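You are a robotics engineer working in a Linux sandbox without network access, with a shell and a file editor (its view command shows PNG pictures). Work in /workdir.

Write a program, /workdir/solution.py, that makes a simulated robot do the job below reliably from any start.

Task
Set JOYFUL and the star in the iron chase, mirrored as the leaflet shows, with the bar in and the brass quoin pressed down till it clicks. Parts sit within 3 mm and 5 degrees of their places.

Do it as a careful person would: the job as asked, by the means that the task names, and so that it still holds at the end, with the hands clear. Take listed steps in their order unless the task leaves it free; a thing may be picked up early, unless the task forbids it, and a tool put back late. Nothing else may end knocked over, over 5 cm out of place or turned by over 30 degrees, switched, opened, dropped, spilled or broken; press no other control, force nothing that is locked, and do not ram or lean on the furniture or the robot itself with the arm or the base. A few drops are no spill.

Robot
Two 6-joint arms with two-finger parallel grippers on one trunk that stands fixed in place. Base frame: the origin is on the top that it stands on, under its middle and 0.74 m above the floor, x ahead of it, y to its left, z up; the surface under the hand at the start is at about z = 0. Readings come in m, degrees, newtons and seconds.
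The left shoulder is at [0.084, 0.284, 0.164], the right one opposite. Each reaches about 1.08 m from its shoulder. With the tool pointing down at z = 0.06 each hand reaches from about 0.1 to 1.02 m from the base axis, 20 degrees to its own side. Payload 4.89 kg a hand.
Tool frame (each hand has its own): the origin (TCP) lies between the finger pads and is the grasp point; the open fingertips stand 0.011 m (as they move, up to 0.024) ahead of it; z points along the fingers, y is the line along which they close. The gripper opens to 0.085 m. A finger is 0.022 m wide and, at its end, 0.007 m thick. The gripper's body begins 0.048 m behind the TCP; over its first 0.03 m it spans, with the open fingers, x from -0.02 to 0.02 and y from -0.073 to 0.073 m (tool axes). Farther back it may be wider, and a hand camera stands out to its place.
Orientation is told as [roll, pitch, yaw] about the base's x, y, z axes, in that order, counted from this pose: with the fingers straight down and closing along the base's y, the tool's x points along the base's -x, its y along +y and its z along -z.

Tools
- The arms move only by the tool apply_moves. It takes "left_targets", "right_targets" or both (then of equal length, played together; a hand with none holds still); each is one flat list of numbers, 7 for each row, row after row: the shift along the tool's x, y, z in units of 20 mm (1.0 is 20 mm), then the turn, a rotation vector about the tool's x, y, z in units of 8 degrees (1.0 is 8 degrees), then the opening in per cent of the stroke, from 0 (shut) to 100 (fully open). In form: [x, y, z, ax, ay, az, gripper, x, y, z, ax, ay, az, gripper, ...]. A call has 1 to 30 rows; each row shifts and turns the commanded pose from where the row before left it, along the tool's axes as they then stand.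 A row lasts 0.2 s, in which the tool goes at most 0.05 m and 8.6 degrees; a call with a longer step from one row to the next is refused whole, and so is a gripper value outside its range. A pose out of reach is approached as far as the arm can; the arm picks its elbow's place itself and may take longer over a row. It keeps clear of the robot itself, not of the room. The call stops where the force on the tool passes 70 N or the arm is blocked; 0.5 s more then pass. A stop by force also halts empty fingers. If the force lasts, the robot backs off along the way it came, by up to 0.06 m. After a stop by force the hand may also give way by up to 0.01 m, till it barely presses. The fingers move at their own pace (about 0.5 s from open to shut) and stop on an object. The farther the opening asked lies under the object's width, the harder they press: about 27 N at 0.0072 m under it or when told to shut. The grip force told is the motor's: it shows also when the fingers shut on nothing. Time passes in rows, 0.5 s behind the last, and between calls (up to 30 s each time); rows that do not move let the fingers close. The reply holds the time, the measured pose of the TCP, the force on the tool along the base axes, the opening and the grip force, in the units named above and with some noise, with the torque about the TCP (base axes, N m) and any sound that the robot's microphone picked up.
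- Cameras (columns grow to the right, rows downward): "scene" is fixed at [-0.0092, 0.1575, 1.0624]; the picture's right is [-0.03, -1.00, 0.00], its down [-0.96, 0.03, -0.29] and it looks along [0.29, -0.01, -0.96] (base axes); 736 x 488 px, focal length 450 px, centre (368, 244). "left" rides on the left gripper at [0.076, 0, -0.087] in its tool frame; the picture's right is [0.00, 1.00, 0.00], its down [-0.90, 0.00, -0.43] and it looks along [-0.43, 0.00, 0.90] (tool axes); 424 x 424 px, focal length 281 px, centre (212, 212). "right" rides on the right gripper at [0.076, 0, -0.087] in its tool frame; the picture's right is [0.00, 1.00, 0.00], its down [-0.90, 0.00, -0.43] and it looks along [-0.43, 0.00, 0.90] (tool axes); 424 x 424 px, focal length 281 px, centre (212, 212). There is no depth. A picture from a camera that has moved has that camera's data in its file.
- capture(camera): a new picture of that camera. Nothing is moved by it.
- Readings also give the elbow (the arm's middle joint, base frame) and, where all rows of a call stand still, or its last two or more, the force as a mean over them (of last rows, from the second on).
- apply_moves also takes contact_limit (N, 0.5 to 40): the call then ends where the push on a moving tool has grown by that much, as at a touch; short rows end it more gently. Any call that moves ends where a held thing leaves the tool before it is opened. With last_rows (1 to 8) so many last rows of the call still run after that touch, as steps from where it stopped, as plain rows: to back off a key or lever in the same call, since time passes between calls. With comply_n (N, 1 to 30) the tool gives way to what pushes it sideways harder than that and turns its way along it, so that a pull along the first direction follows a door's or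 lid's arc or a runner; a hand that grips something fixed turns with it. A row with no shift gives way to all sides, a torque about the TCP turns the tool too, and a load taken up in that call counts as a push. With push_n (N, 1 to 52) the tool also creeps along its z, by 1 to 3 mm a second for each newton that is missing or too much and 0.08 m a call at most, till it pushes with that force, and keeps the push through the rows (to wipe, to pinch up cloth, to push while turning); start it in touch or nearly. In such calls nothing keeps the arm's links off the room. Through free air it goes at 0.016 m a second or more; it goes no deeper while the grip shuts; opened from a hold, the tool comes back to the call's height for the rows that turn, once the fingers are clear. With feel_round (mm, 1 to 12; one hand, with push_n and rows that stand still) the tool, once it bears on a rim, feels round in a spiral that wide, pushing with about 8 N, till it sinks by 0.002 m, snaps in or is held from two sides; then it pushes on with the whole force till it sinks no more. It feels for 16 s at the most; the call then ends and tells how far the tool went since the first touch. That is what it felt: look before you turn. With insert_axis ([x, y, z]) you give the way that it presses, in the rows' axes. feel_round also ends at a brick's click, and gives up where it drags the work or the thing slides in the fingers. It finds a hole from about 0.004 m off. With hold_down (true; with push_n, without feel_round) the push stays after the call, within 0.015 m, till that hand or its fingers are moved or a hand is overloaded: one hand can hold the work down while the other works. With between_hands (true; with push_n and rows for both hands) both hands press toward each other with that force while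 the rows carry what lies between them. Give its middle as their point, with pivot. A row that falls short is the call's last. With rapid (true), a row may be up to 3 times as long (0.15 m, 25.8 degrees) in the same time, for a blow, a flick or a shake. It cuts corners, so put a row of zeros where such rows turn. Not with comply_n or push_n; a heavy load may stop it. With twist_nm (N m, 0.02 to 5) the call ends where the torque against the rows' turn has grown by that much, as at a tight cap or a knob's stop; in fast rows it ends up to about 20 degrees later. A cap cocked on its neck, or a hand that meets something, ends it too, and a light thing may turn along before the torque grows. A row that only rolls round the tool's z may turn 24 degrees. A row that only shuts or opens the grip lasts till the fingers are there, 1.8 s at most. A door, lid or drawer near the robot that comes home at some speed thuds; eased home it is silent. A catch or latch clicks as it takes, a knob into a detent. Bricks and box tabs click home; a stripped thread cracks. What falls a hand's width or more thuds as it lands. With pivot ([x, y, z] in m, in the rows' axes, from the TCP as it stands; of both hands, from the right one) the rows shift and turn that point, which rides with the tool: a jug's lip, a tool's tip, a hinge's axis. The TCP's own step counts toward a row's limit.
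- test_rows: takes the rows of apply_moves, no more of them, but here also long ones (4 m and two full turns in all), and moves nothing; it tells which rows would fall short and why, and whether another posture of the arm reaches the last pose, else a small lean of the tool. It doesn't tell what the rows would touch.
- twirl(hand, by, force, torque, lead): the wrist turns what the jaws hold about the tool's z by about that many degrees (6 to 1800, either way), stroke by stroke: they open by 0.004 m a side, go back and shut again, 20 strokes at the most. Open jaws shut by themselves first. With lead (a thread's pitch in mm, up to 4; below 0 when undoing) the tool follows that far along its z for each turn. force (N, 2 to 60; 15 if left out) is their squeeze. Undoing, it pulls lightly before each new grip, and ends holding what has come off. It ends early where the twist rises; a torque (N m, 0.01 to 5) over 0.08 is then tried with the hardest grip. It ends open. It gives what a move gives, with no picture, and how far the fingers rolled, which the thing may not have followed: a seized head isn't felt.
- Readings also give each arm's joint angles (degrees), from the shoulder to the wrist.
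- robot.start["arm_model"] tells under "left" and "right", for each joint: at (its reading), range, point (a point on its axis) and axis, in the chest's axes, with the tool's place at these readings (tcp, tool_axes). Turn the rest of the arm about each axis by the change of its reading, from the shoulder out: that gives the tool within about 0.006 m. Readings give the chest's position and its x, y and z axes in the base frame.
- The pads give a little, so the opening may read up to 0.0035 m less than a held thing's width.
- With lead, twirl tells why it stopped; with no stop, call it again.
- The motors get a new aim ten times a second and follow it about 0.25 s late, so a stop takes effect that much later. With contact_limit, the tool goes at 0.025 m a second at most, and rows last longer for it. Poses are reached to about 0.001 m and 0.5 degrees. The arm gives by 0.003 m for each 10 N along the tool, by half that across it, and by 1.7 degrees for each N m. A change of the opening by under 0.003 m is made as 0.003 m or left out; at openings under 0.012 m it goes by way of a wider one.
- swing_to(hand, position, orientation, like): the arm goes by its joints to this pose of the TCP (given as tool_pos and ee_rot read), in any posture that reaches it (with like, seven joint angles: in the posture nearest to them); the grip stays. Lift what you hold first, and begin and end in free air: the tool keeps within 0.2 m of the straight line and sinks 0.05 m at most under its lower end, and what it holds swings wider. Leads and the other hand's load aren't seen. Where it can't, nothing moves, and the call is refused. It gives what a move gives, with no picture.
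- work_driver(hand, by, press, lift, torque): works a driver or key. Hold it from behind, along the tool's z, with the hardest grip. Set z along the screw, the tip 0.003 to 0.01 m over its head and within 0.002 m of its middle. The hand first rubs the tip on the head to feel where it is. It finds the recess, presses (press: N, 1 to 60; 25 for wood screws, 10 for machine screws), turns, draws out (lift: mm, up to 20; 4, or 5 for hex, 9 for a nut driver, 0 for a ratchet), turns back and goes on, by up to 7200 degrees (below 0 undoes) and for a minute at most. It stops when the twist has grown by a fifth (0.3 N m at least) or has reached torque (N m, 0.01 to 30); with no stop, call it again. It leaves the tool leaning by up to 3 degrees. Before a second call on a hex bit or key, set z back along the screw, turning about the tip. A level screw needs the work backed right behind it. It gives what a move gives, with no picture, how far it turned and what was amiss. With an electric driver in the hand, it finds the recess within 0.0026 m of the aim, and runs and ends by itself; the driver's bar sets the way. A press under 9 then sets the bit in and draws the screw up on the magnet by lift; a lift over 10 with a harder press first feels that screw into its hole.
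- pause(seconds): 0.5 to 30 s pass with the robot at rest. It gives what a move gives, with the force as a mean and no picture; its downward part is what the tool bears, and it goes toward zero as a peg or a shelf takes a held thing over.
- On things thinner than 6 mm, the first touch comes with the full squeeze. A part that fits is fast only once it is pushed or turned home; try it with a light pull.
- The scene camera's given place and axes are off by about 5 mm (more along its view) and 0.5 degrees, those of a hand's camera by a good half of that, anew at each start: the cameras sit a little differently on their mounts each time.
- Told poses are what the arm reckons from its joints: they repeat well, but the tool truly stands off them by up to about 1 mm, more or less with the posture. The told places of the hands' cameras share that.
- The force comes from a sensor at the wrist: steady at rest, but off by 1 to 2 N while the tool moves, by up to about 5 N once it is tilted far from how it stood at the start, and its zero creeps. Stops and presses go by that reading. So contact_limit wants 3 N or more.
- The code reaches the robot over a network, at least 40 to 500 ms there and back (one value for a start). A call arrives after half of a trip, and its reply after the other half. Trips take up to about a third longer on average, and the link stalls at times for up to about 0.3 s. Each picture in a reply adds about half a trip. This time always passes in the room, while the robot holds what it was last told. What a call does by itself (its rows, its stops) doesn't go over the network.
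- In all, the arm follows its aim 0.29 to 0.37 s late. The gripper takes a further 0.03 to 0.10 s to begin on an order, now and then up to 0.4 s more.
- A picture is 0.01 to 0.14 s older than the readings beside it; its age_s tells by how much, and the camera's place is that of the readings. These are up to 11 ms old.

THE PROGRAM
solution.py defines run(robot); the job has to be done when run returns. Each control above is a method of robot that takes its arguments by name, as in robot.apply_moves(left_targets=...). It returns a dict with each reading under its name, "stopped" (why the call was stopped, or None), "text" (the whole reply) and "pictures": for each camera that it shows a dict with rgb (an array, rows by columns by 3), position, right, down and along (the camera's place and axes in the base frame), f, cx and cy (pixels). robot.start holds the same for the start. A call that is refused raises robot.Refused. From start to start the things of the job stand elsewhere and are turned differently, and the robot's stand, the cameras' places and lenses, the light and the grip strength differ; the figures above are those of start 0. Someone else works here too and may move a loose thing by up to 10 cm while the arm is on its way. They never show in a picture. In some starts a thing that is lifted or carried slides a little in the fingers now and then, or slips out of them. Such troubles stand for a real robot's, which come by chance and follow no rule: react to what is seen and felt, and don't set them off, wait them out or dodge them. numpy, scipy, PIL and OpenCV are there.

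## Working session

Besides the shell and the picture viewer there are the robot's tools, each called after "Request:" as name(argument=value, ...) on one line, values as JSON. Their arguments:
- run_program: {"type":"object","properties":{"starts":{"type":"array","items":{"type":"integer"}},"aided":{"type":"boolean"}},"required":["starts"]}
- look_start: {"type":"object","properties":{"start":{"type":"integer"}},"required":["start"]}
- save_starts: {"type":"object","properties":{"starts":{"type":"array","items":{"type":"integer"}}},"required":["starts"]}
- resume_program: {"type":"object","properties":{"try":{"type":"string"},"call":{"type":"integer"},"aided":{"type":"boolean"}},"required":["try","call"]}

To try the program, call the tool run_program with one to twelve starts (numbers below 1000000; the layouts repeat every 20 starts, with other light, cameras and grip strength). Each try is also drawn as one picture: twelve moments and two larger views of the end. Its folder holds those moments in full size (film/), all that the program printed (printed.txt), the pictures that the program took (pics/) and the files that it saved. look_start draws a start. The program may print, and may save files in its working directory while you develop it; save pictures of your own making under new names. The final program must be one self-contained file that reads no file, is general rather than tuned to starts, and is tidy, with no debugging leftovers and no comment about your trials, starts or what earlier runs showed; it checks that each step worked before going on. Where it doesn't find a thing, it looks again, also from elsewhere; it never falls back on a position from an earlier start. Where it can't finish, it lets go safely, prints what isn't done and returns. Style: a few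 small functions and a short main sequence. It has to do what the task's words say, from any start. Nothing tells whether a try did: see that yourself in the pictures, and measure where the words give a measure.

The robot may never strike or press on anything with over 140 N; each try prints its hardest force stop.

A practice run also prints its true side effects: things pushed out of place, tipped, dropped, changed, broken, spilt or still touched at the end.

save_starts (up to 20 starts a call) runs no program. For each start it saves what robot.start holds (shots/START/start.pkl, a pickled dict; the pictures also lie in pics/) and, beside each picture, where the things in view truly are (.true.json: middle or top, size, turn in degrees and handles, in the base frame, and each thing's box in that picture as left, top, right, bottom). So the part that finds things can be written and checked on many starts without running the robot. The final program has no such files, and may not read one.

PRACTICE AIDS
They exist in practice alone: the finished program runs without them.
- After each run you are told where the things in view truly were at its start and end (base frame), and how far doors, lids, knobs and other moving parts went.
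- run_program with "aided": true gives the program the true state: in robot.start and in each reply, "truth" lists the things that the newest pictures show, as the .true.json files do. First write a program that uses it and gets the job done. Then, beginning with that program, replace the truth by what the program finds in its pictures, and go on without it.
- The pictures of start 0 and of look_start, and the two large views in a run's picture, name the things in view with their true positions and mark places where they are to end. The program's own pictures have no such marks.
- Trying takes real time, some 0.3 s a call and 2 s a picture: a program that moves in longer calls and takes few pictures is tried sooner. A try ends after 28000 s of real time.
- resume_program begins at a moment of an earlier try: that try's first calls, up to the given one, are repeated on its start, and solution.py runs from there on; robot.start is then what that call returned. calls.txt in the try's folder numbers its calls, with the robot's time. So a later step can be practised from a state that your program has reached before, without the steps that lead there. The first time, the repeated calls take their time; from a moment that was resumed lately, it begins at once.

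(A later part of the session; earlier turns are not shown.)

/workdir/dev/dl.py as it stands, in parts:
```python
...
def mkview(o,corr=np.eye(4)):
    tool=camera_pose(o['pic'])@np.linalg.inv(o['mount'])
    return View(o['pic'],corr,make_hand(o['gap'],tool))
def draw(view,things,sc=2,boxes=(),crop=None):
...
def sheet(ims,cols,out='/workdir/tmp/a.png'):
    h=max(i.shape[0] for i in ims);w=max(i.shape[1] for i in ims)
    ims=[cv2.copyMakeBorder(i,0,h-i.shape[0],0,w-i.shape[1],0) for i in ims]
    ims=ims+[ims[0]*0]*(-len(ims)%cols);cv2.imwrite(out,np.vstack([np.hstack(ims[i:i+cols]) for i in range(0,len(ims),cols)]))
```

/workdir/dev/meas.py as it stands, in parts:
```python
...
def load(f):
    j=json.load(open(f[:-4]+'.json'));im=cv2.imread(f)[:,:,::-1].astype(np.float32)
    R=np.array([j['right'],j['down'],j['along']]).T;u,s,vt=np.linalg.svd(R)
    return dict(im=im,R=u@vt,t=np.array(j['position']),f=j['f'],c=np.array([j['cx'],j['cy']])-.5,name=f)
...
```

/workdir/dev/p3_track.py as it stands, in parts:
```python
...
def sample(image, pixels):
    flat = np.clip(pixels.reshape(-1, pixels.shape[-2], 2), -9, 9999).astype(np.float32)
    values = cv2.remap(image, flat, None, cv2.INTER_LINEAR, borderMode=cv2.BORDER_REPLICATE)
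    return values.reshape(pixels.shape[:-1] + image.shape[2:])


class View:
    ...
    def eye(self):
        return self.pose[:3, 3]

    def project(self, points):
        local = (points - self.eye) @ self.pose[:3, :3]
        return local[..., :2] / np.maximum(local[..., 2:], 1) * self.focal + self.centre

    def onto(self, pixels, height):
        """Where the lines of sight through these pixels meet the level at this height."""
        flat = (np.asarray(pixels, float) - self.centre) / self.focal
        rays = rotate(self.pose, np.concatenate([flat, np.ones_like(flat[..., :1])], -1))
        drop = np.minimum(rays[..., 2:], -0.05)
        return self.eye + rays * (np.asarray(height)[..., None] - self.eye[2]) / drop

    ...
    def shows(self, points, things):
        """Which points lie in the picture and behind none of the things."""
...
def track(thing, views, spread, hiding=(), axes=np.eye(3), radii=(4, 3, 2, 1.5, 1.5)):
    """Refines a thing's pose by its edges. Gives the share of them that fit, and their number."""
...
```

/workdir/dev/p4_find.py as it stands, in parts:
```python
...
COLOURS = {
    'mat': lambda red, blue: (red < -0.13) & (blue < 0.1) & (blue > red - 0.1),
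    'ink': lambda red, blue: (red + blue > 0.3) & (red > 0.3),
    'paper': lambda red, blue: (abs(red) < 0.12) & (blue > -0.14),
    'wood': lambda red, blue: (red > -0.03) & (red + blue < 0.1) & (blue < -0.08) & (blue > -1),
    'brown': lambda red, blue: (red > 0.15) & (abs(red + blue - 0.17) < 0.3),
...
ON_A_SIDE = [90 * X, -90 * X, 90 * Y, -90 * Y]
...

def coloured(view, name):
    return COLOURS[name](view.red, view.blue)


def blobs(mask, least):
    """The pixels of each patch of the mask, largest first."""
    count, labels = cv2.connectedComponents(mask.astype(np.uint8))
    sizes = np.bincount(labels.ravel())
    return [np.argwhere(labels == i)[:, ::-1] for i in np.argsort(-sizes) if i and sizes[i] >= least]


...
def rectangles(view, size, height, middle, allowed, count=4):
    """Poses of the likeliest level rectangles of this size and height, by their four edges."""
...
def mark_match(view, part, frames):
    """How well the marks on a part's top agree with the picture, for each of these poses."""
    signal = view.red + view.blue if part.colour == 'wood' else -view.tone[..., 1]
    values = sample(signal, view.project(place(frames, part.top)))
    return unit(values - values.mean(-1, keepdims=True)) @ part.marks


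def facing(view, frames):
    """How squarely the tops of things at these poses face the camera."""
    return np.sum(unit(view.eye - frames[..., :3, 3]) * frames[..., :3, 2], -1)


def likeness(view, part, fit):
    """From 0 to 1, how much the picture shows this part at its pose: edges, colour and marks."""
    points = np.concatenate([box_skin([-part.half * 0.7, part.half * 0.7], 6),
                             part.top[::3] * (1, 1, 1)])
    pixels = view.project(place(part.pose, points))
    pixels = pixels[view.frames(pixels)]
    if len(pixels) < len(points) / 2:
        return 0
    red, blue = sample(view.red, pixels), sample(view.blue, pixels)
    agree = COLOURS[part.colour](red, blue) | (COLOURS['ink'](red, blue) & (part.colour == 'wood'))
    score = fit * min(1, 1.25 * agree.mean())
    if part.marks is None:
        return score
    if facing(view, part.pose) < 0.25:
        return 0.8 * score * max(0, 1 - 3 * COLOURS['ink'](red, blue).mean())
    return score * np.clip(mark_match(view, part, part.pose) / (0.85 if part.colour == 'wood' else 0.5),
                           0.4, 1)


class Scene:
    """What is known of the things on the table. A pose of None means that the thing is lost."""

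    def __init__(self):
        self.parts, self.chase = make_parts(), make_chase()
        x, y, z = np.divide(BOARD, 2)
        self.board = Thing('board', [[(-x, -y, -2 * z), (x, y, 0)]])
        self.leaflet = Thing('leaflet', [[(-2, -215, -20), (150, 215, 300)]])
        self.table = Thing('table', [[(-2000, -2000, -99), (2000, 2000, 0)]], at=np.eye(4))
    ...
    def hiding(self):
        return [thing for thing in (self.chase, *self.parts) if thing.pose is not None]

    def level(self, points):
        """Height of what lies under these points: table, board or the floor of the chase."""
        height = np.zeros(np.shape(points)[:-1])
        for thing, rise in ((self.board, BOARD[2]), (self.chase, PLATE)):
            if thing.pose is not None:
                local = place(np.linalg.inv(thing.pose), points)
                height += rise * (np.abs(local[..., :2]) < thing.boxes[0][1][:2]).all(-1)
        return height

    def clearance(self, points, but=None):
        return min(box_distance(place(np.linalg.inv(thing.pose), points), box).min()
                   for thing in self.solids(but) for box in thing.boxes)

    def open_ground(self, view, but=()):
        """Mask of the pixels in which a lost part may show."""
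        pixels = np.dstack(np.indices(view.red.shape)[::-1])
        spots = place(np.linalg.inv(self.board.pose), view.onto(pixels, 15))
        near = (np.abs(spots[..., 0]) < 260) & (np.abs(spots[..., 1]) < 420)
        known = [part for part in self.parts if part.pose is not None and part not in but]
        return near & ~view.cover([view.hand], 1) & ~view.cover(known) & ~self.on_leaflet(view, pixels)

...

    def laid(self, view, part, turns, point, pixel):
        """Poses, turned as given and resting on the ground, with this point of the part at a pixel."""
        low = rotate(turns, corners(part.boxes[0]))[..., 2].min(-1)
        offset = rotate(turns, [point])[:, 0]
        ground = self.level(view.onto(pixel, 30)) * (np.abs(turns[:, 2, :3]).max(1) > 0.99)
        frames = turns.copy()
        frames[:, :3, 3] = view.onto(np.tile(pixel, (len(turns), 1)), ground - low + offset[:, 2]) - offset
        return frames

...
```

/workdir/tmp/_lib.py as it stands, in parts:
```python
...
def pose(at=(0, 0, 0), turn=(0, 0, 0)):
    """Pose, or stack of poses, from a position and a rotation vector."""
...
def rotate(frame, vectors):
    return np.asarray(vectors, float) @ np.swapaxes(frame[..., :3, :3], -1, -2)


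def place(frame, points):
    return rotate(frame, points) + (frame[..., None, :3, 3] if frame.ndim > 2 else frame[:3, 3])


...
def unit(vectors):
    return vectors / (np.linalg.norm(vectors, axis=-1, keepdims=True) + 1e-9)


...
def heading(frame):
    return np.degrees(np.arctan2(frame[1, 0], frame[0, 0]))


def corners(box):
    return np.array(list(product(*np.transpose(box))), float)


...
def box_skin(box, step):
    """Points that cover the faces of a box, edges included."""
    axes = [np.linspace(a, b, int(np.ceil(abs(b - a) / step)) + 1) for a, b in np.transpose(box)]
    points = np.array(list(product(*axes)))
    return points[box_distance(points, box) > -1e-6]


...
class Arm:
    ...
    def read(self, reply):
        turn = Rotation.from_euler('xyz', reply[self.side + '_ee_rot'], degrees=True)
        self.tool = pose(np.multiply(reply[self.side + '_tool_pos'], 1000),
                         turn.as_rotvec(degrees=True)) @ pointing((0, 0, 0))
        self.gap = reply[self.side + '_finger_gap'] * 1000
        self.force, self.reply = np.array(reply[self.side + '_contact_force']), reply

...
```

```bash
cd /workdir && cat dev/p5_arm.py dev/dl.py dev/x_collect.py dev/t5.py dev/build.sh
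```

```text
# ---------------------------------------------------------------- the arms

OPEN = 85


def pointing(at, yaw=0, pitch=0):
    """Tool pose with the fingers down, pitched and then turned about the vertical."""
    return pose(at, yaw * Z) @ pose(turn=(180 + pitch) * Y)


class Arm:
    """One arm with its gripper and camera."""

    def __init__(self, robot, side):
        self.robot, self.side, self.outward = robot, side, 1 if side == 'left' else -1
        self.shoulder = 1000 * np.add(robot.start['arm_model'][side]['point'][0],
                                      robot.start['chest position'])
        self.read(robot.start)
        self.aim, self.opening = self.tool, OPEN
        self.mount = between(self.tool, camera_pose(robot.start['pictures'][side]))
        self.correction = np.eye(4)

    def read(self, reply):
        turn = Rotation.from_euler('xyz', reply[self.side + '_ee_rot'], degrees=True)
        self.tool = pose(np.multiply(reply[self.side + '_tool_pos'], 1000),
                         turn.as_rotvec(degrees=True)) @ pointing((0, 0, 0))
        self.gap = reply[self.side + '_finger_gap'] * 1000
        self.force, self.reply = np.array(reply[self.side + '_contact_force']), reply

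    def look(self):
        picture = self.robot.capture(camera=self.side)['pictures'][self.side]
        self.tool = camera_pose(picture) @ np.linalg.inv(self.mount)
        return View(picture, self.correction, make_hand(self.gap, self.tool))

    def wrist(self, at, along):
        """For a tool at this point and direction: its wrist, the wrist's axis and the arm's normal."""
        centre = at - 242 * along
        x, y, _ = centre - self.shoulder
        pan = np.arctan2(y, x) + self.outward * np.arcsin(134 / max(np.hypot(x, y), 134))
        across = np.array([-np.sin(pan), np.cos(pan), 0])
        return centre, unit(np.cross(across, along)), across

    def roll(self, tool):
        _, axis, _ = self.wrist(tool[:3, 3], tool[:3, 2])
        return np.degrees(np.arctan2(-axis @ tool[:3, 1], axis @ tool[:3, 0]))

    def wrist_joints(self, tool):
        """Points in the wrist's housings, or None where the arm cannot hold this pose well."""
        centre, axis, across = self.wrist(tool[:3, 3], tool[:3, 2])
        elbow_side = centre + 100 * axis + self.outward * 134 * across
        if (np.linalg.norm((centre - self.shoulder)[:2]) < 190 or abs(self.roll(tool)) > 168
                or not 160 < np.linalg.norm(elbow_side - self.shoulder) < 795
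                or abs(across @ tool[:3, 2]) > 0.9):
            return None
        return np.array([centre, centre + 100 * axis, elbow_side, centre + 70 * tool[:3, 2]])

    def path(self, start, goal, step=40):
        """Poses along a straight line, with the last joint going the way that its range allows."""
        rolls = self.roll(start), self.roll(goal)
        count = int(1 + max(np.linalg.norm(goal[:3, 3] - start[:3, 3]) / step,
                            (abs(rolls[1] - rolls[0]) + angle(start[:3, 2], goal[:3, 2])) / 8))
        while True:
            poses = []
            for share in np.linspace(0, 1, count + 1):
                frame = start + (goal - start) * share
                along = unit(frame[:3, 2])
                _, axis, _ = self.wrist(frame[:3, 3], along)
                x = rotate(pose(turn=along * np.interp(share, (0, 1), rolls)), axis)
                frame[:3, :3] = np.c_[x, np.cross(along, x), along]
                poses.append(frame)
            poses = np.array(poses)
            if np.linalg.norm(turn_of(between(poses[:-1], poses[1:])), axis=1).max() < 8.3:
                return list(poses[1:])
            if count > 200:
                raise Trouble('the wrist cannot follow this way')
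            count += 1 + count // 8

    def rows(self, poses):
        steps = between(np.array([self.aim] + poses[:-1]), np.array(poses))
        opening = np.full(len(poses), self.opening / OPEN * 100)
        rows = np.c_[steps[:, :3, 3] / 20, turn_of(steps) / 8, opening]
        return {self.side + '_targets': rows.ravel().tolist()}

    def reaches(self, poses):
        """Whether the robot itself finds these poses, taken in turn, in reach."""
        sparse = poses[::-1][::1 + len(poses) // 29][::-1]
        return 'fall short' not in self.robot.test_rows(**self.rows(sparse))['text']

    def play(self, poses, **options):
        """Goes through the poses, one to a row. Tells whether it got there without being stopped."""
        for first in range(0, len(poses), 30):
            chunk = poses[first:first + 30]
            self.read(self.robot.apply_moves(**self.rows(chunk), **options))
            self.aim = chunk[-1]
            miss = between(self.aim, self.tool)
            if (self.reply['stopped'] or np.linalg.norm(miss[:3, 3]) > 5
                    or np.linalg.norm(turn_of(miss)) > 3):
                self.aim = self.tool
                return False
        return True

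    def move(self, goal, step=40, rest=0, **options):
        return self.play(self.path(self.aim, goal, step) + [goal] * rest, **options)

    def grip(self, opening):
        self.opening = float(np.clip(opening, 0, OPEN))
        self.play([self.aim])
import sys,glob,pickle,json,time,re
src=''.join(open(f).read() for f in sorted(glob.glob('/workdir/dev/p[1-9]_*.py')))
open('/workdir/tmp/_lib.py','w').write(src);sys.path.insert(0,'/workdir/tmp')
from _lib import *
import _lib
np.set_printoptions(suppress=True,linewidth=200,precision=2)
def truth(s):
    T={}
    for c in('scene','left','right'):
        for t in json.load(open(f'/workdir/shots/{s%20}/pics/000_{c}.true.json'))['things']:
            n=t['name'];k=n.split()[1].upper() if n.startswith('letter ') else 'star' if 'star' in n else n.split()[-1];T[k]=t
    return T
def mkview(o,corr=np.eye(4)):
    tool=camera_pose(o['pic'])@np.linalg.inv(o['mount'])
    return View(o['pic'],corr,make_hand(o['gap'],tool))
def draw(view,things,sc=2,boxes=(),crop=None):
    im=cv2.resize(view.rgb[:,:,::-1].astype('u1'),None,fx=sc,fy=sc,interpolation=cv2.INTER_CUBIC)
    for t in things:
        if t.pose is None or not len(t.edges):continue
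        P,n,off,w=match_edges(view,t,1.5,[view.hand]+[k for k in things if k.pose is not None and k.name!='hand'])
        for p,o,k in zip(view.project(P),off,w):
            cv2.circle(im,tuple(((p+.5)*sc*8-4).round().astype(int)),8,(0,255,0) if k>.2 and abs(o)<.7 else (0,0,255) if k>.2 else (255,0,255),-1,cv2.LINE_AA,3)
    for t in boxes:
        for b in t.boxes:
            uv=view.project(place(t.pose,corners(b)));h=cv2.convexHull(np.clip((uv+.5)*sc,-9e3,9e3).astype('i4'));cv2.polylines(im,[h],True,(255,255,0),1)
    if im.shape[0]==im.shape[1]: im=im[::-1,::-1].copy()
    return im
def sheet(ims,cols,out='/workdir/tmp/a.png'):
    h=max(i.shape[0] for i in ims);w=max(i.shape[1] for i in ims)
    ims=[cv2.copyMakeBorder(i,0,h-i.shape[0],0,w-i.shape[1],0) for i in ims]
    ims=ims+[ims[0]*0]*(-len(ims)%cols);cv2.imwrite(out,np.vstack([np.hstack(ims[i:i+cols]) for i in range(0,len(ims),cols)]))


def run(robot):
    import pickle
    log=open('log.txt','w');out=[]
    arms=[Arm(robot,s) for s in('right','left')]
    sv=View(robot.start['pictures']['scene'])
    l=np.log(sv.rgb+10);m=(l[...,1]-l[...,0]>.2)&(l[...,1]-l[...,2]>.02)
    m=cv2.morphologyEx(m.astype('u1'),cv2.MORPH_OPEN,np.ones((3,3)))
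    P=sv.onto(np.argwhere(m)[:,::-1],8);P=P[(P[:,0]>50)&(P[:,0]<550)&(abs(P[:,1])<500)]
    c=np.percentile(P,[2,98],axis=0).mean(0);print('board',c.round(),file=log)
    def go(a,T,rest=0):
        ok=a.move(T,rest=rest)
        if not ok:print('SHORT',a.side,T[:3,3].round(),a.reply['text'][:300],file=log)
    def shot(a,tag):
        p=robot.capture(camera=a.side)['pictures'][a.side]
        out.append(dict(tag=tag,side=a.side,pic=p,gap=a.gap,mount=a.mount))
    def aimed(at,dist,yaw,pitch,a):
        T=pointing((0,0,0),yaw,pitch);C=T@a.mount
        return shifted(T,at-dist*C[:3,2]-C[:3,3])
    park=lambda a:pointing((560,a.outward*286,450))
    for a in arms: go(a,shifted(a.aim,(0,0,400-a.aim[2,3])))
    for a in arms: go(a,park(a))
    truth=[t for t in robot.start.get('truth',[]) if 'letterpress board' in t['name']]
    if truth:c=np.array(truth[0]['centre'])*1000
    c[2]=8
    def visit(a,T,tag):
        if a.wrist_joints(T) is not None and a.reaches(a.path(a.aim,T)):go(a,T,2);shot(a,tag)
        else:print('no',tag,a.side,T[:3,3].round(),a.wrist_joints(T) is None,file=log)
    for a in arms[::-1]:
        for dy in(170,0,-170): visit(a,aimed(c+(110,dy*a.outward,0),385,0,25,a),'survey')
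        ch=c+(-50,0,5)
        go(a,pointing(ch+(50,0,300)))
        for at,yaw,pitch in(((0,45,90),-90,0),((40,-20,70),0,20),((0,45,90),0,0),((0,-45,90),90,0)):
            visit(a,pointing(ch+at,yaw,pitch),'cal')
        for yaw,pitch in((90,40),(90,-15),(-90,-15),(-90,40)): visit(a,aimed(ch,200,yaw,pitch,a),'cal2')
        go(a,shifted(a.aim,(0,0,380-a.aim[2,3])));go(a,park(a))
    for o in out:o['pic']=dict(o['pic'],rgb=np.asarray(o['pic']['rgb'],np.uint8))
    pickle.dump(out,open('views.pkl','wb'));log.close()
from dl import *
C=pickle.load(open('tmp/C.pkl','rb'));ims=[]
B={0:(265,-25),1:(265,-125),2:(315,-25),3:(265,-75),8:(315,-25),10:(315,-175),11:(315,-75),13:(315,-25),14:(315,-75),18:(265,-25),6:(215,-75)}
for f in sorted(glob.glob('runs/009_start*/views.pkl')):
    s=int(re.search(r'start(\d+)',f)[1]);O=pickle.load(open(f,'rb'));T=truth(s);b=B[s%20]
    if len(sys.argv)>1 and str(s) not in sys.argv:continue
    sv=[o for o in O if o['tag']=='survey'];S=Scene();t0=time.time()
    sv.sort(key=lambda o:(abs(o['pic']['position'][1]*1e3-b[1])>50,o['side']=='left'))
    v=mkview(sv[0]);ok=S.find_board(v),S.find_leaflet(v),S.find_chase(v)
    L=T['leaflet'];lp=place(np.linalg.inv(pose(np.array(L['centre'])*1e3,(0,0,L['yaw']+90))),S.leaflet.pose[:3,3])
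    print(s,np.array(ok)*1,'board',S.board.pose[:2,3]-b,'%.1f'%heading(S.board.pose),'chase',S.chase.pose[:3,3]-(b[0]-50,b[1],13),'%.1f'%heading(S.chase.pose),'leaf',lp[:2],'%.1f'%(heading(S.leaflet.pose)-L['yaw']-90),'%.0f'%S.leaflet.boxes[0][1][1],'t %.1f'%(time.time()-t0))
    S.board.pose=pose((*b,8));S.chase.pose=pose((b[0]-50,b[1],13));t0=time.time()
    V=[mkview(o,C[s,o['side']]) for o in sv[:1]+[o for o in sv if abs(o['pic']['position'][1]*1e3-b[1])>50]]
    S.find_parts(V,S.parts,True);out=[]
    for p in S.parts:
        t=T.get(p.name)
        if p.pose is None:out.append(p.name+':LOST');continue
        if not t:out.append(p.name+':?');continue
        e=np.linalg.norm(p.pose[:3,3]-np.array(t['centre'])*1e3);dy=(heading(p.pose)-t['yaw']-90+180)%360-180
        if p.name in('O','bar','quoin'):dy=(dy+90)%180-90
        out.append('%s:%.2f/%.1f/%.0f/%.0f'%(p.name,p.likeness,e,dy,angle(p.pose[:3,2],Z)-t['tilt']))
    print('   ',*out,'t %.1f'%(time.time()-t0))
    ims.append(draw(V[0],S.parts+[S.chase],boxes=[V[0].hand]))
sheet(ims[:4],2)
#!/bin/bash
# usage: build.sh [extra files]; joins the pieces into solution.py
cd /workdir; cat dev/p[1-9]_*.py "$@" > solution.py; python -m py_compile solution.py && wc -l solution.py
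```

View /workdir/start0/pics/000_scene.png

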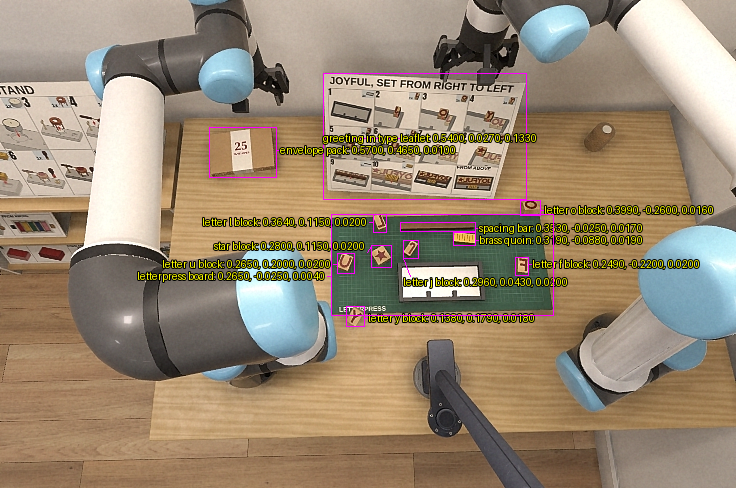

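```bash
cd /workdir && export OMP_NUM_THREADS=1 && time python dev/t5.py; ls runs/009_start30 runs/009_start30/*/ | head -60; python - <<'E'
import json
for t in json.load(open('/workdir/shots/10/pics/000_scene.true.json'))['things']: print(t)
E
```

```text
20 [1 1 1] board [0.22 0.66] 0.5 chase [-1.53 -1.13 -5.09] 0.5 leaf [-97.64  15.45] -0.5 220 t 1.4
    J:0.93/6.6/3/19 O:0.88/1.7/-0/-1 Y:0.78/7.4/-3/-4 F:0.92/6.3/-3/20 U:0.94/2.1/0/0 L:0.97/2.2/-0/0 star:0.97/4.2/1/19 bar:1.00/22.5/1/20 quoin:0.92/3.4/0/0 t 6.5
21 [1 1 1] board [4.39 3.04] -0.0 chase [ 3.16  2.23 -3.4 ] 0.0 leaf [-92.15  28.17] 0.0 230 t 1.4
    J:0.94/1.8/-0/0 O:0.93/2.2/-0/0 Y:0.74/3.6/-3/0 F:0.93/2.6/-0/0 U:0.68/3.4/-1/1 L:0.91/2.5/0/0 star:0.94/2.2/0/0 bar:1.00/23.2/-2/19 quoin:0.96/1.0/0/0 t 6.3
22 [1 1 1] board [-1.19 -3.18] 0.1 chase [-1.55 -2.95 -0.9 ] 0.1 leaf [-96.83  27.63] -0.5 233 t 1.3
    J:0.95/3.7/-1/18 O:0.77/2.0/-1/-2 Y:0.92/2.4/-0/0 F:0.93/7.4/-0/18 U:0.82/2.3/1/-1 L:0.91/6.3/1/17 star:0.98/2.3/-0/0 bar:0.95/3.2/0/2 quoin:0.92/2.1/-0/0 t 6.5
23 [1 1 1] board [ 0.5  -0.84] -0.4 chase [ 0.47 -0.94 -0.31] -0.4 leaf [-92.03  11.83] -1.0 217 t 1.4
    J:0.88/6.1/1/19 O:0.86/3.6/6/13 Y:0.97/4.1/0/19 F:0.96/6.9/-3/19 U:0.84/2.0/-0/0 L:0.96/2.5/-0/0 star:0.99/3.1/0/16 bar:0.98/1.3/-0/-1 quoin:0.89/6.4/-1/20 t 6.7
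28 [1 1 1] board [-0.54  3.42] -0.3 chase [-2.3   3.51 -5.8 ] -0.4 leaf [-98.51 -10.15] -0.5 230 t 1.4
    J:0.93/2.1/0/0 O:0.77/2.3/0/0 Y:0.85/4.5/1/12 F:0.82/1.7/-1/0 U:0.73/4.0/1/-1 L:0.86/2.3/1/0 star:0.92/3.6/1/15 bar:0.98/1.6/0/0 quoin:0.62/1.7/1/0 t 6.0
30 [1 1 1] board [2.53 4.38] 0.1 chase [2.45 4.24 0.73] 0.3 leaf [-90.48  49.27] 0.0 250 t 1.4
    J:0.70/132.6/-111/27 O:0.84/2.7/-0/0 Y:0.82/4.8/-2/12 F:0.98/5.1/-0/19 U:0.90/6.4/-3/19 L:0.97/2.6/1/0 star:0.88/2.2/-0/0 bar:1.00/22.6/-1/20 quoin:0.62/20.2/-86/91 t 15.2
31 [1 1 1] board [1.38 2.12] 0.4 chase [-0.11  0.92 -3.87] 0.4 leaf [-95.21 -21.17] 0.5 241 t 1.4
    J:0.94/7.2/1/20 O:0.95/2.0/-0/0 Y:0.94/2.9/0/0 F:0.74/2.1/-35/-0 U:0.87/2.0/-1/0 L:0.95/7.9/0/20 star:0.96/4.6/-0/17 bar:LOST quoin:0.92/3.1/0/2 t 18.4
33 [1 1 1] board [ 4.5  -1.37] -0.2 chase [ 5.1  -1.44  4.01] -0.1 leaf [-88.7    3.32] 0.0 208 t 1.4
    J:0.86/1.6/0/0 O:0.80/4.0/-4/-2 Y:0.90/1.5/0/0 F:0.88/6.1/3/17 U:0.78/1.4/-0/0 L:0.72/6.3/1/16 star:0.89/3.2/-1/15 bar:0.99/22.5/1/20 quoin:0.90/1.0/0/0 t 6.1
34 [1 1 1] board [-0.25 -0.1 ] 0.1 chase [-0.65 -0.85 -1.43] 0.2 leaf [-94.92   5.25] -0.5 213 t 1.5
    J:0.96/2.4/0/0 O:0.83/4.0/-1/0 Y:0.77/3.4/-3/-3 F:0.90/6.0/-3/17 U:0.79/7.3/-1/17 L:0.94/5.9/0/18 star:0.91/2.2/-0/0 bar:0.62/1.7/-1/0 quoin:0.93/3.4/-0/2 t 6.5
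38 [1 1 1] board [5.73 0.71] 0.2 chase [ 4.33  0.79 -3.59] 0.2 leaf [-90.42 -14.66] 0.0 233 t 1.4
    J:0.85/3.8/2/19 O:0.72/2.6/0/-1 Y:0.84/2.5/-0/0 F:0.90/3.3/-1/19 U:0.71/2.5/-1/-2 L:0.92/3.7/-3/19 star:0.97/2.1/-0/0 bar:0.98/22.7/1/20 quoin:0.75/2.1/0/0 t 6.4
runs/009_start30:
calls.txt
film
film.png
log.txt
pics
printed.txt
solution.py
views.pkl

runs/009_start30/film/:
00_0s.png
01_5s.png
02_18s.png
03_24s.png
04_30s.png
05_42s.png
06_48s.png
07_64s.png
08_70s.png
09_78s.png
10_93s.png
11_93s.png

runs/009_start30/pics/:
000_left.json
000_left.png
000_right.json
000_right.png
000_scene.json
000_scene.png
008_left.json
008_left.png
014_left.json
014_left.png
018_left.json
018_left.png
021_left.json
021_left.png
025_left.json
025_left.png
028_left.json
028_left.png
032_left.json
032_left.png
036_left.json
036_left.png
039_left.json
039_left.png
046_right.json
046_right.png
049_right.json
049_right.png
052_right.json
052_right.png
057_right.json
057_right.png
061_right.json
061_right.png
064_right.json
{'name': 'letter j block', 'centre': [0.463, -0.02, 0.009], 'size': [0.018, 0.036, 0.023], 'yaw': -90.0, 'tilt': 90, 'foot_top_z': [0.0, 0.018], 'box': [323, 179, 341, 193]}
{'name': 'letter o block', 'centre': [0.223, -0.423, 0.02], 'size': [0.03, 0.036, 0.023], 'yaw': 6.0, 'tilt': 0, 'foot_top_z': [0.008, 0.031], 'box': [489, 330, 511, 349]}
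{'name': 'letter y block', 'centre': [0.207, 0.002, 0.02], 'size': [0.026, 0.036, 0.023], 'yaw': -67.0, 'tilt': 0, 'foot_top_z': [0.008, 0.031], 'box': [280, 287, 297, 308]}
{'name': 'letter f block', 'centre': [0.325, -0.325, 0.02], 'size': [0.023, 0.036, 0.023], 'yaw': -170.0, 'tilt': 0, 'foot_top_z': [0.008, 0.031], 'box': [451, 271, 470, 286]}
{'name': 'letter u block', 'centre': [0.337, 0.076, 0.02], 'size': [0.028, 0.036, 0.023], 'yaw': -178.0, 'tilt': 0, 'foot_top_z': [0.008, 0.031], 'box': [260, 219, 282, 238]}
{'name': 'letter l block', 'centre': [0.419, -0.379, 0.02], 'size': [0.02, 0.036, 0.023], 'yaw': -120.0, 'tilt': 0, 'foot_top_z': [0.008, 0.031], 'box': [485, 230, 505, 251]}
{'name': 'star block', 'centre': [0.302, 0.015, 0.02], 'size': [0.034, 0.036, 0.023], 'yaw': -136.0, 'tilt': 0, 'foot_top_z': [0.008, 0.031], 'box': [283, 239, 307, 263]}
{'name': 'spacing bar', 'centre': [0.403, -0.175, 0.017], 'size': [0.18, 0.014, 0.018], 'yaw': -90.0, 'tilt': 0, 'foot_top_z': [0.008, 0.026], 'box': [353, 213, 440, 240]}
{'name': 'brass quoin', 'centre': [0.349, -0.093, 0.019], 'size': [0.05, 0.022, 0.021], 'yaw': 88.0, 'tilt': 0, 'foot_top_z': [0.008, 0.029], 'box': [338, 232, 365, 251]}
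{'name': 'greeting in type leaflet', 'centre': [0.59, -0.164, 0.133], 'size': [0.42, 0.193, 0.265], 'yaw': -84.0, 'tilt': 0, 'foot_top_z': [0.0, 0.265], 'box': [305, 40, 532, 200]}
{'name': 'envelope pack', 'centre': [0.62, 0.315, 0.01], 'size': [0.162, 0.114, 0.02], 'yaw': -83.0, 'tilt': 0, 'foot_top_z': [0.0, 0.02], 'box': [165, 63, 247, 118]}
{'name': 'jute twine', 'centre': [0.63, -0.605, 0.037], 'size': [0.05, 0.05, 0.074], 'yaw': 90.0, 'tilt': 0, 'foot_top_z': [0.0, 0.074], 'box': [602, 152, 637, 186]}
{'name': 'letterpress board', 'centre': [0.315, -0.175, 0.004], 'size': [0.52, 0.24, 0.008], 'yaw': -90.0, 'tilt': 0, 'foot_top_z': [0.0, 0.008], 'box': [248, 187, 521, 356]}
real	1m39.573s
user	1m52.804s
sys	0m3.119s
```

```bash
cd /workdir && export OMP_NUM_THREADS=1 && cat > dev/t6.py <<'E'
from dl import *
ims=[]
for s in (30,31):
    O=pickle.load(open(f'runs/009_start{s}/views.pkl','rb'))
    for o in O:
        if o['tag']=='survey':
            print(s,o['side'],np.round(np.array(o['pic']['position'])*1e3))
            ims.append(draw(mkview(o),[],sc=1))
sheet(ims,5)
E
python dev/t6.py
```

```text
30 left [422.  -5. 393.]
30 right [ 421. -345.  394.]
30 right [ 421. -174.  392.]
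30 right [422.  -4. 393.]
31 left [421.  95. 393.]
31 left [421. -76. 393.]
31 right [ 421. -246.  393.]
31 right [422. -76. 393.]
31 right [422.  94. 393.]
```

View /workdir/tmp/a.png

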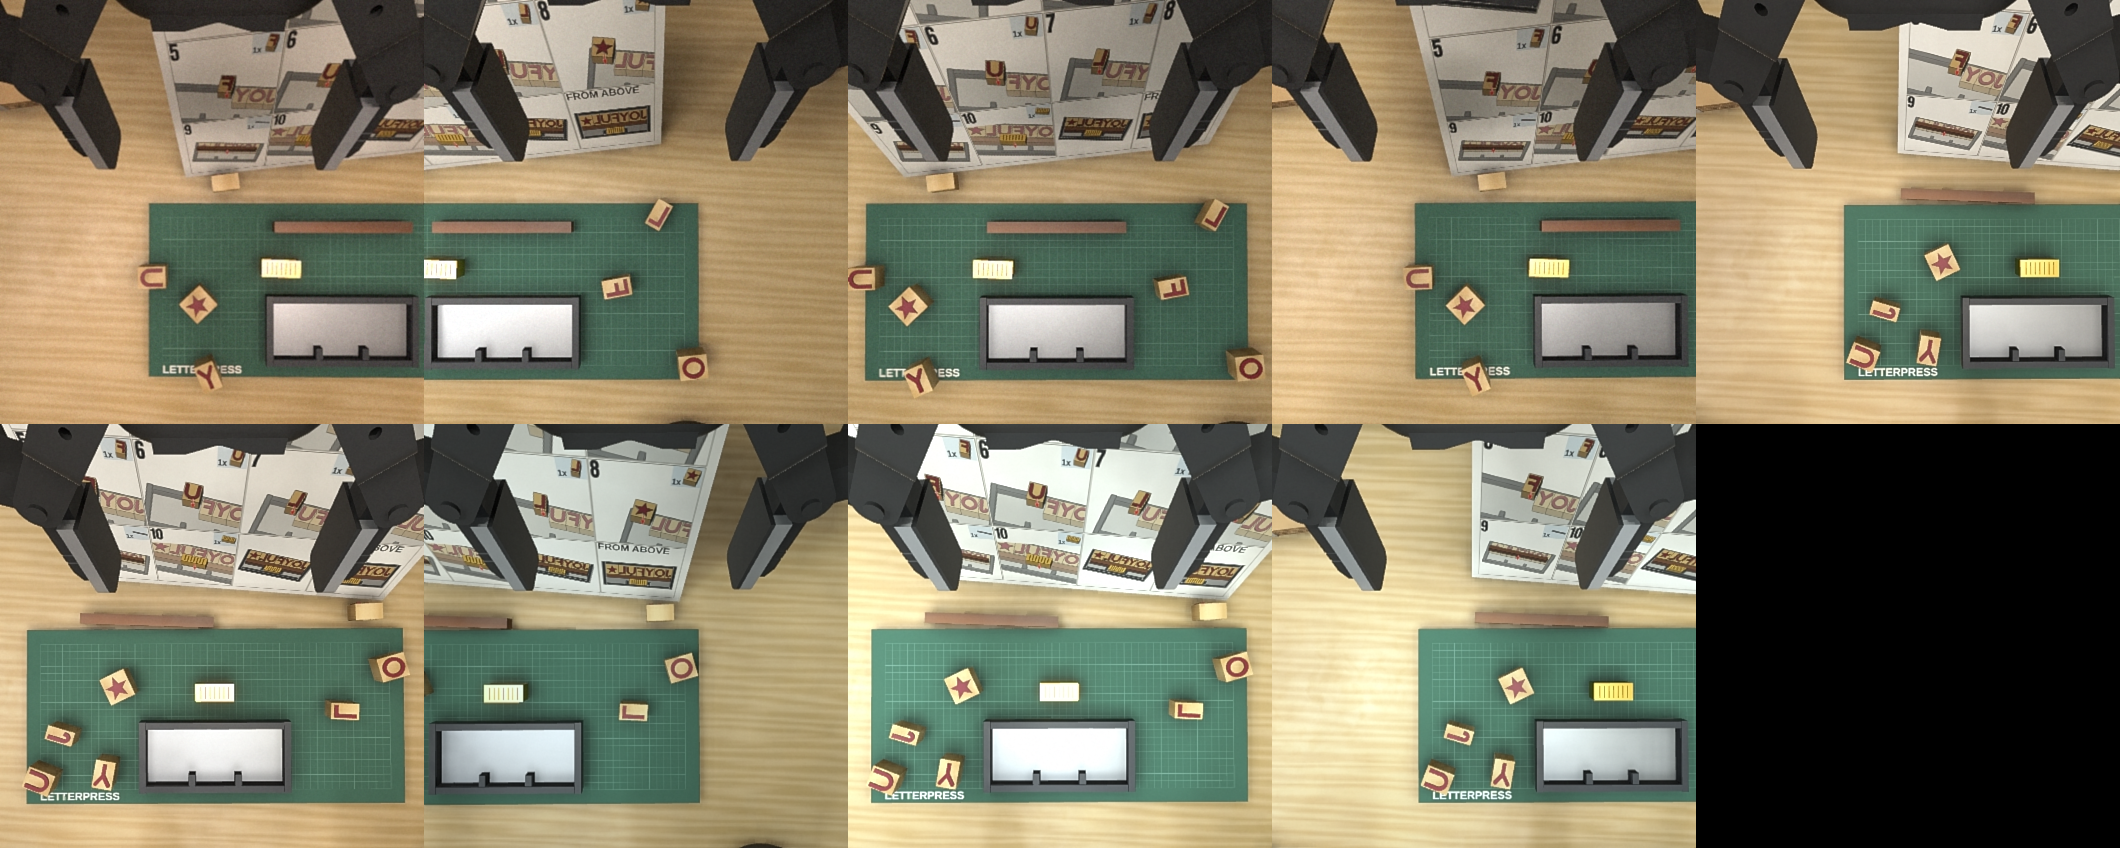

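```bash
cd /workdir && export OMP_NUM_THREADS=1 && python - <<'E'
s=open('dev/p4_find.py').read()
a=s.index("TILTS = ");b=s.index("def coloured")
s=s[:a]+'''UPRIGHT, ON_A_SIDE = [0 * X], [90 * X, -90 * X, 90 * Y, -90 * Y]
# How far off a first guess may be, in mm and degrees, for a tilted and for a flat part.
TILTED, FLAT = (8, 8, 4, 6, 6, 8), (8, 8, 0.7, 0.2, 0.2, 8)


'''+s[b:]
a=s.index("def likeness");b=s.index("class Scene")
s=s[:a]+'''def likeness(views, part):
    """From 0 to 1, how well the colour and the marks in the pictures suit a part at its pose."""
    points = place(part.pose, np.r_[box_skin([-part.half * 0.7, part.half * 0.7], 6), part.top[::3]])
    colour, ink, marks = 0, 0, []
    for view in views:
        pixels = view.project(points[view.shows(points, [view.hand])])
        if len(pixels) > len(points) / 3:
            red, blue = sample(view.red, pixels), sample(view.blue, pixels)
            inked = COLOURS['ink'](red, blue) & (part.colour == 'wood')
            colour = max(colour, 1.25 * np.mean(COLOURS[part.colour](red, blue) | inked))
            ink = max(ink, inked.mean())
            if part.marks is not None and facing(view, part.pose) > 0.25:
                match = mark_match(view, part, part.pose)
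                far = np.linalg.norm(view.eye - part.pose[:3, 3]) > 260
                marks.append(match / 0.85 if part.colour == 'wood' else max(match / 0.5, 0.9 * far))
    unseen = 1 if part.marks is None else 0.8 * max(0, 1 - 3 * ink)
    return min(colour, 1) * (np.clip(max(marks), 0.3, 1) if marks else unseen)


def is_flat(frame):
    return np.abs(frame[2, :3]).max() > 0.9995


'''+s[b:]
a=s.index("    def level(");b=s.index("    def clearance")
s=s[:a]+'''    def level(self, points):
        """Height of the top of whatever is known to lie under these points."""
        height = np.zeros(np.shape(points)[:-1])
        for thing in [self.board] + self.hiding():
            inverse = np.linalg.inv(thing.pose)
            feet = place(inverse, points * (1, 1, 0))
            for box in thing.boxes:
                ends = [(corner - feet) / (inverse[:3, 2] + 1e-9) for corner in box]
                enter, leave = np.minimum(*ends).max(-1), np.maximum(*ends).min(-1)
                height = np.maximum(height, leave * (leave > enter))
        return height

'''+s[b:]
a=s.index("    def laid(")
s=s[:a]+'''    def beds(self, middle, size):
        """Tilts and heights at which something of this size may lie around a level pose."""
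        grid = box_skin([np.r_[-size / 2, 0], np.r_[size / 2, 0]], 4)
        levels = self.level(place(middle, grid))
        flat = [pose(height * Z) for height in np.unique(np.round([levels.min(), levels.max()]))]
        if len(flat) == 1:
            return flat
        slope = rotate(middle, np.linalg.lstsq(grid, levels - levels.mean(), rcond=None)[0])
        steepness = np.clip(np.degrees(np.arctan(np.linalg.norm(slope))), 3, 35)
        return flat + [pose((levels.min() + levels.max()) / 2 * Z, unit(np.cross(slope, Z)) * tilt)
                       for tilt in (steepness, 22)]

    def settle(self, views, part, frame):
        """Fits a lying part from this guess on. Gives how sure that is, the part and its pose."""
        part.pose, spread, hiding = frame, FLAT if is_flat(frame) else TILTED, self.hiding()
        views = views[:1] + [view for view in views[1:]
                             if view.shows(frame[None, :3, 3], [view.hand])[0]]
        track(part, views[:1], spread, hiding, radii=(5, 3, 2))
        fit, count = track(part, views, spread, hiding, radii=(3, 2, 1.5))
        score = fit * likeness(views, part) * min(1, count / 25) * (1 if spread is FLAT else 0.93)
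        frame, part.pose = part.pose, None
        return score, part, frame

    def by_glyph(self, views, blocks):
        """Fits for the patches of red in the first view."""
        view, yaws = views[0], pose(turn=np.arange(0, 360, 10)[:, None] * Z)
        least = 50 * (view.focal / view.eye[2]) ** 2
        for pixels in blobs(coloured(view, 'ink') & self.open_ground(view), least)[:12]:
            guesses, pixel = [], pixels.mean(0)
            beds = self.beds(pose(view.onto(pixel, 30)), np.array([40, 40]))
            for block, bed, stance in product(blocks, beds, pose(turn=UPRIGHT + ON_A_SIDE)):
                middle = np.average(block.top, 0, block.marks - block.marks.min())
                frames = laid(view, block, bed, yaws @ stance, middle, pixel)
                scores = mark_match(view, block, frames) * (facing(view, frames) > 0.25)
                guesses.append((scores.max() + 0.05 * stance[2, 2], block, frames[scores.argmax()]))
            for score, block, frame in sorted(guesses, key=lambda guess: -guess[0])[:2 + len(beds)]:
                if score > 0.5:
                    yield self.settle(views, block, frame)

    def by_outline(self, views, part, stances):
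        """Fits for rectangles in the first view that match the part in one of these stances."""
        view = views[0]
        allowed = self.open_ground(view) & coloured(view, part.colour)
        allowed = cv2.morphologyEx(allowed.astype(np.uint8), cv2.MORPH_CLOSE, np.ones((5, 5)))
        for stance in pose(turn=stances):
            size = np.abs(stance[:3, :3]) @ part.size
            for frame in rectangles(view, size[:2], size[2] + 6, view.onto(view.centre, 0), allowed):
                turns = pose(turn=np.add((0, 180), heading(frame))[:, None] * Z) @ stance
                for bed in self.beds(frame, size[:2] + 4):
                    for guess in laid(view, part, bed, turns[:1 + (part.colour == 'wood')],
                                      stance[2, :3] * size[2] / 2, view.project(frame[:3, 3])):
                        yield self.settle(views, part, guess)

    def accept(self, fits, least):
        """Gives each lost part the pose that fits best, unless something else is there."""
        for score, part, frame in sorted(fits, key=lambda fit: -fit[0]):
            core = place(frame, box_skin([-part.half * 0.5, part.half * 0.5], 8))
            if score > least and part.pose is None and self.clearance(core) > 0:
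                part.pose, part.likeness = frame, score

    def find_parts(self, views, wanted):
        """Looks for lost parts that show their face, and for the wanted one in any stance."""
        orders = [views[i:] + views[:i] for i in range(len(views))]
        for least, order in product((0.7, 0.5), orders):
            lost = [part for part in self.parts if part.pose is None]
            if any(part.colour == 'wood' for part in lost):
                self.accept(self.by_glyph(order, [p for p in lost if p.colour == 'wood']), least)
            for part in lost:
                if part.colour != 'wood':
                    self.accept(self.by_outline(order, part, UPRIGHT), least)
        for part in wanted:
            if part.pose is None:
                stances = [90 * X, 90 * Y, 180 * X]
                self.accept([fit for order in orders
                             for fit in self.by_outline(order, part, stances)], 0.35)
'''
a=s.index("class Scene")
s=s[:a]+'''def laid(view, part, bed, turns, point, pixel):
    """Poses of a part, turned as given and lying on a bed, with this point of it at a pixel."""
    frames = bed @ turns
    offsets = rotate(frames, [point])[:, 0]
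    heights = bed[2, 3] - place(turns, corners(part.boxes[0]))[..., 2].min(-1) + offsets[:, 2]
    frames[:, :3, 3] = view.onto(np.tile(pixel, (len(turns), 1)), heights) - offsets
    return frames


'''+s[a:]
open('dev/p4_find.py','w').write(s)
E
sed -i 's/S.find_parts(V,S.parts,True)/S.find_parts(V,S.parts)/' dev/t5.py; time python dev/t5.py | grep -v board
```

```text
    J:0.88/2.0/-0/0 O:0.79/1.8/0/-1 Y:0.68/2.3/-3/-0 F:0.87/1.9/-1/0 U:0.87/2.0/0/0 L:0.94/1.5/-0/0 star:0.91/1.8/-0/0 bar:0.89/1.8/0/0 quoin:0.73/2.2/-0/0 t 2.7
    J:0.80/2.0/-0/0 O:0.86/2.4/-0/0 Y:0.64/2.8/-3/-1 F:0.92/2.3/-0/0 U:0.61/3.2/-1/-0 L:0.91/1.8/0/0 star:0.78/2.0/0/0 bar:0.87/1.8/-0/0 quoin:0.78/1.6/0/0 t 3.1
    J:0.82/2.8/-0/0 O:0.61/3.4/0/2 Y:0.77/2.1/-0/0 F:0.70/2.8/-0/0 U:0.72/3.4/2/-2 L:0.74/4.6/-0/0 star:0.89/3.4/-1/3 bar:0.66/2.6/-0/0 quoin:0.74/3.3/-1/0 t 5.2
    J:0.84/2.0/-1/0 O:0.84/1.5/0/0 Y:0.79/2.2/-1/0 F:0.85/2.1/-1/0 U:0.80/2.2/-0/0 L:0.81/2.0/-0/0 star:0.92/2.0/0/0 bar:0.79/1.3/0/-1 quoin:0.70/1.6/-0/0 t 4.3
    J:0.84/1.6/-0/0 O:0.77/2.3/0/0 Y:0.74/1.7/0/0 F:0.79/1.6/-1/0 U:0.60/1.4/1/-1 L:0.72/2.3/0/0 star:0.81/1.9/1/0 bar:0.89/1.7/-0/0 quoin:0.64/1.6/1/0 t 5.1
    J:0.62/1.5/96/0 O:0.82/2.7/0/0 Y:0.75/2.0/0/0 F:0.84/2.3/0/0 U:0.64/2.1/-0/0 L:0.86/2.5/1/0 star:0.69/1.9/0/0 bar:0.92/2.0/0/0 quoin:0.55/1.8/1/0 t 12.3
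    J:0.73/1.5/-1/0 O:0.88/1.4/-0/0 Y:0.76/1.6/-0/0 F:0.75/2.0/-35/-0 U:0.70/1.8/-1/0 L:0.80/1.3/0/0 star:0.73/1.4/0/0 bar:0.64/1.3/-0/0 quoin:0.63/1.6/-1/0 t 16.9
    J:0.68/1.5/-0/0 O:0.73/2.1/-3/-1 Y:0.78/1.2/-0/0 F:0.77/1.3/-0/0 U:0.70/1.5/-0/0 L:0.76/1.5/1/0 star:0.82/1.2/0/0 bar:0.89/1.1/-0/0 quoin:0.73/1.0/-0/0 t 2.4
    J:0.77/2.0/0/0 O:0.81/3.2/-0/0 Y:0.67/3.5/-3/-3 F:0.84/2.3/-0/0 U:0.67/2.1/-0/0 L:0.94/2.3/1/0 star:0.83/1.9/-0/0 bar:0.63/1.5/-0/0 quoin:0.74/2.6/0/0 t 6.7
    J:0.68/1.9/-0/0 O:0.64/2.9/-0/-2 Y:0.73/2.4/-0/0 F:0.78/2.2/0/0 U:0.61/3.4/-0/-2 L:0.78/2.0/0/0 star:0.88/1.8/-0/0 bar:0.90/2.0/0/0 quoin:0.64/1.8/1/0 t 6.0
real	1m19.022s
user	1m26.824s
sys	0m2.009s
```

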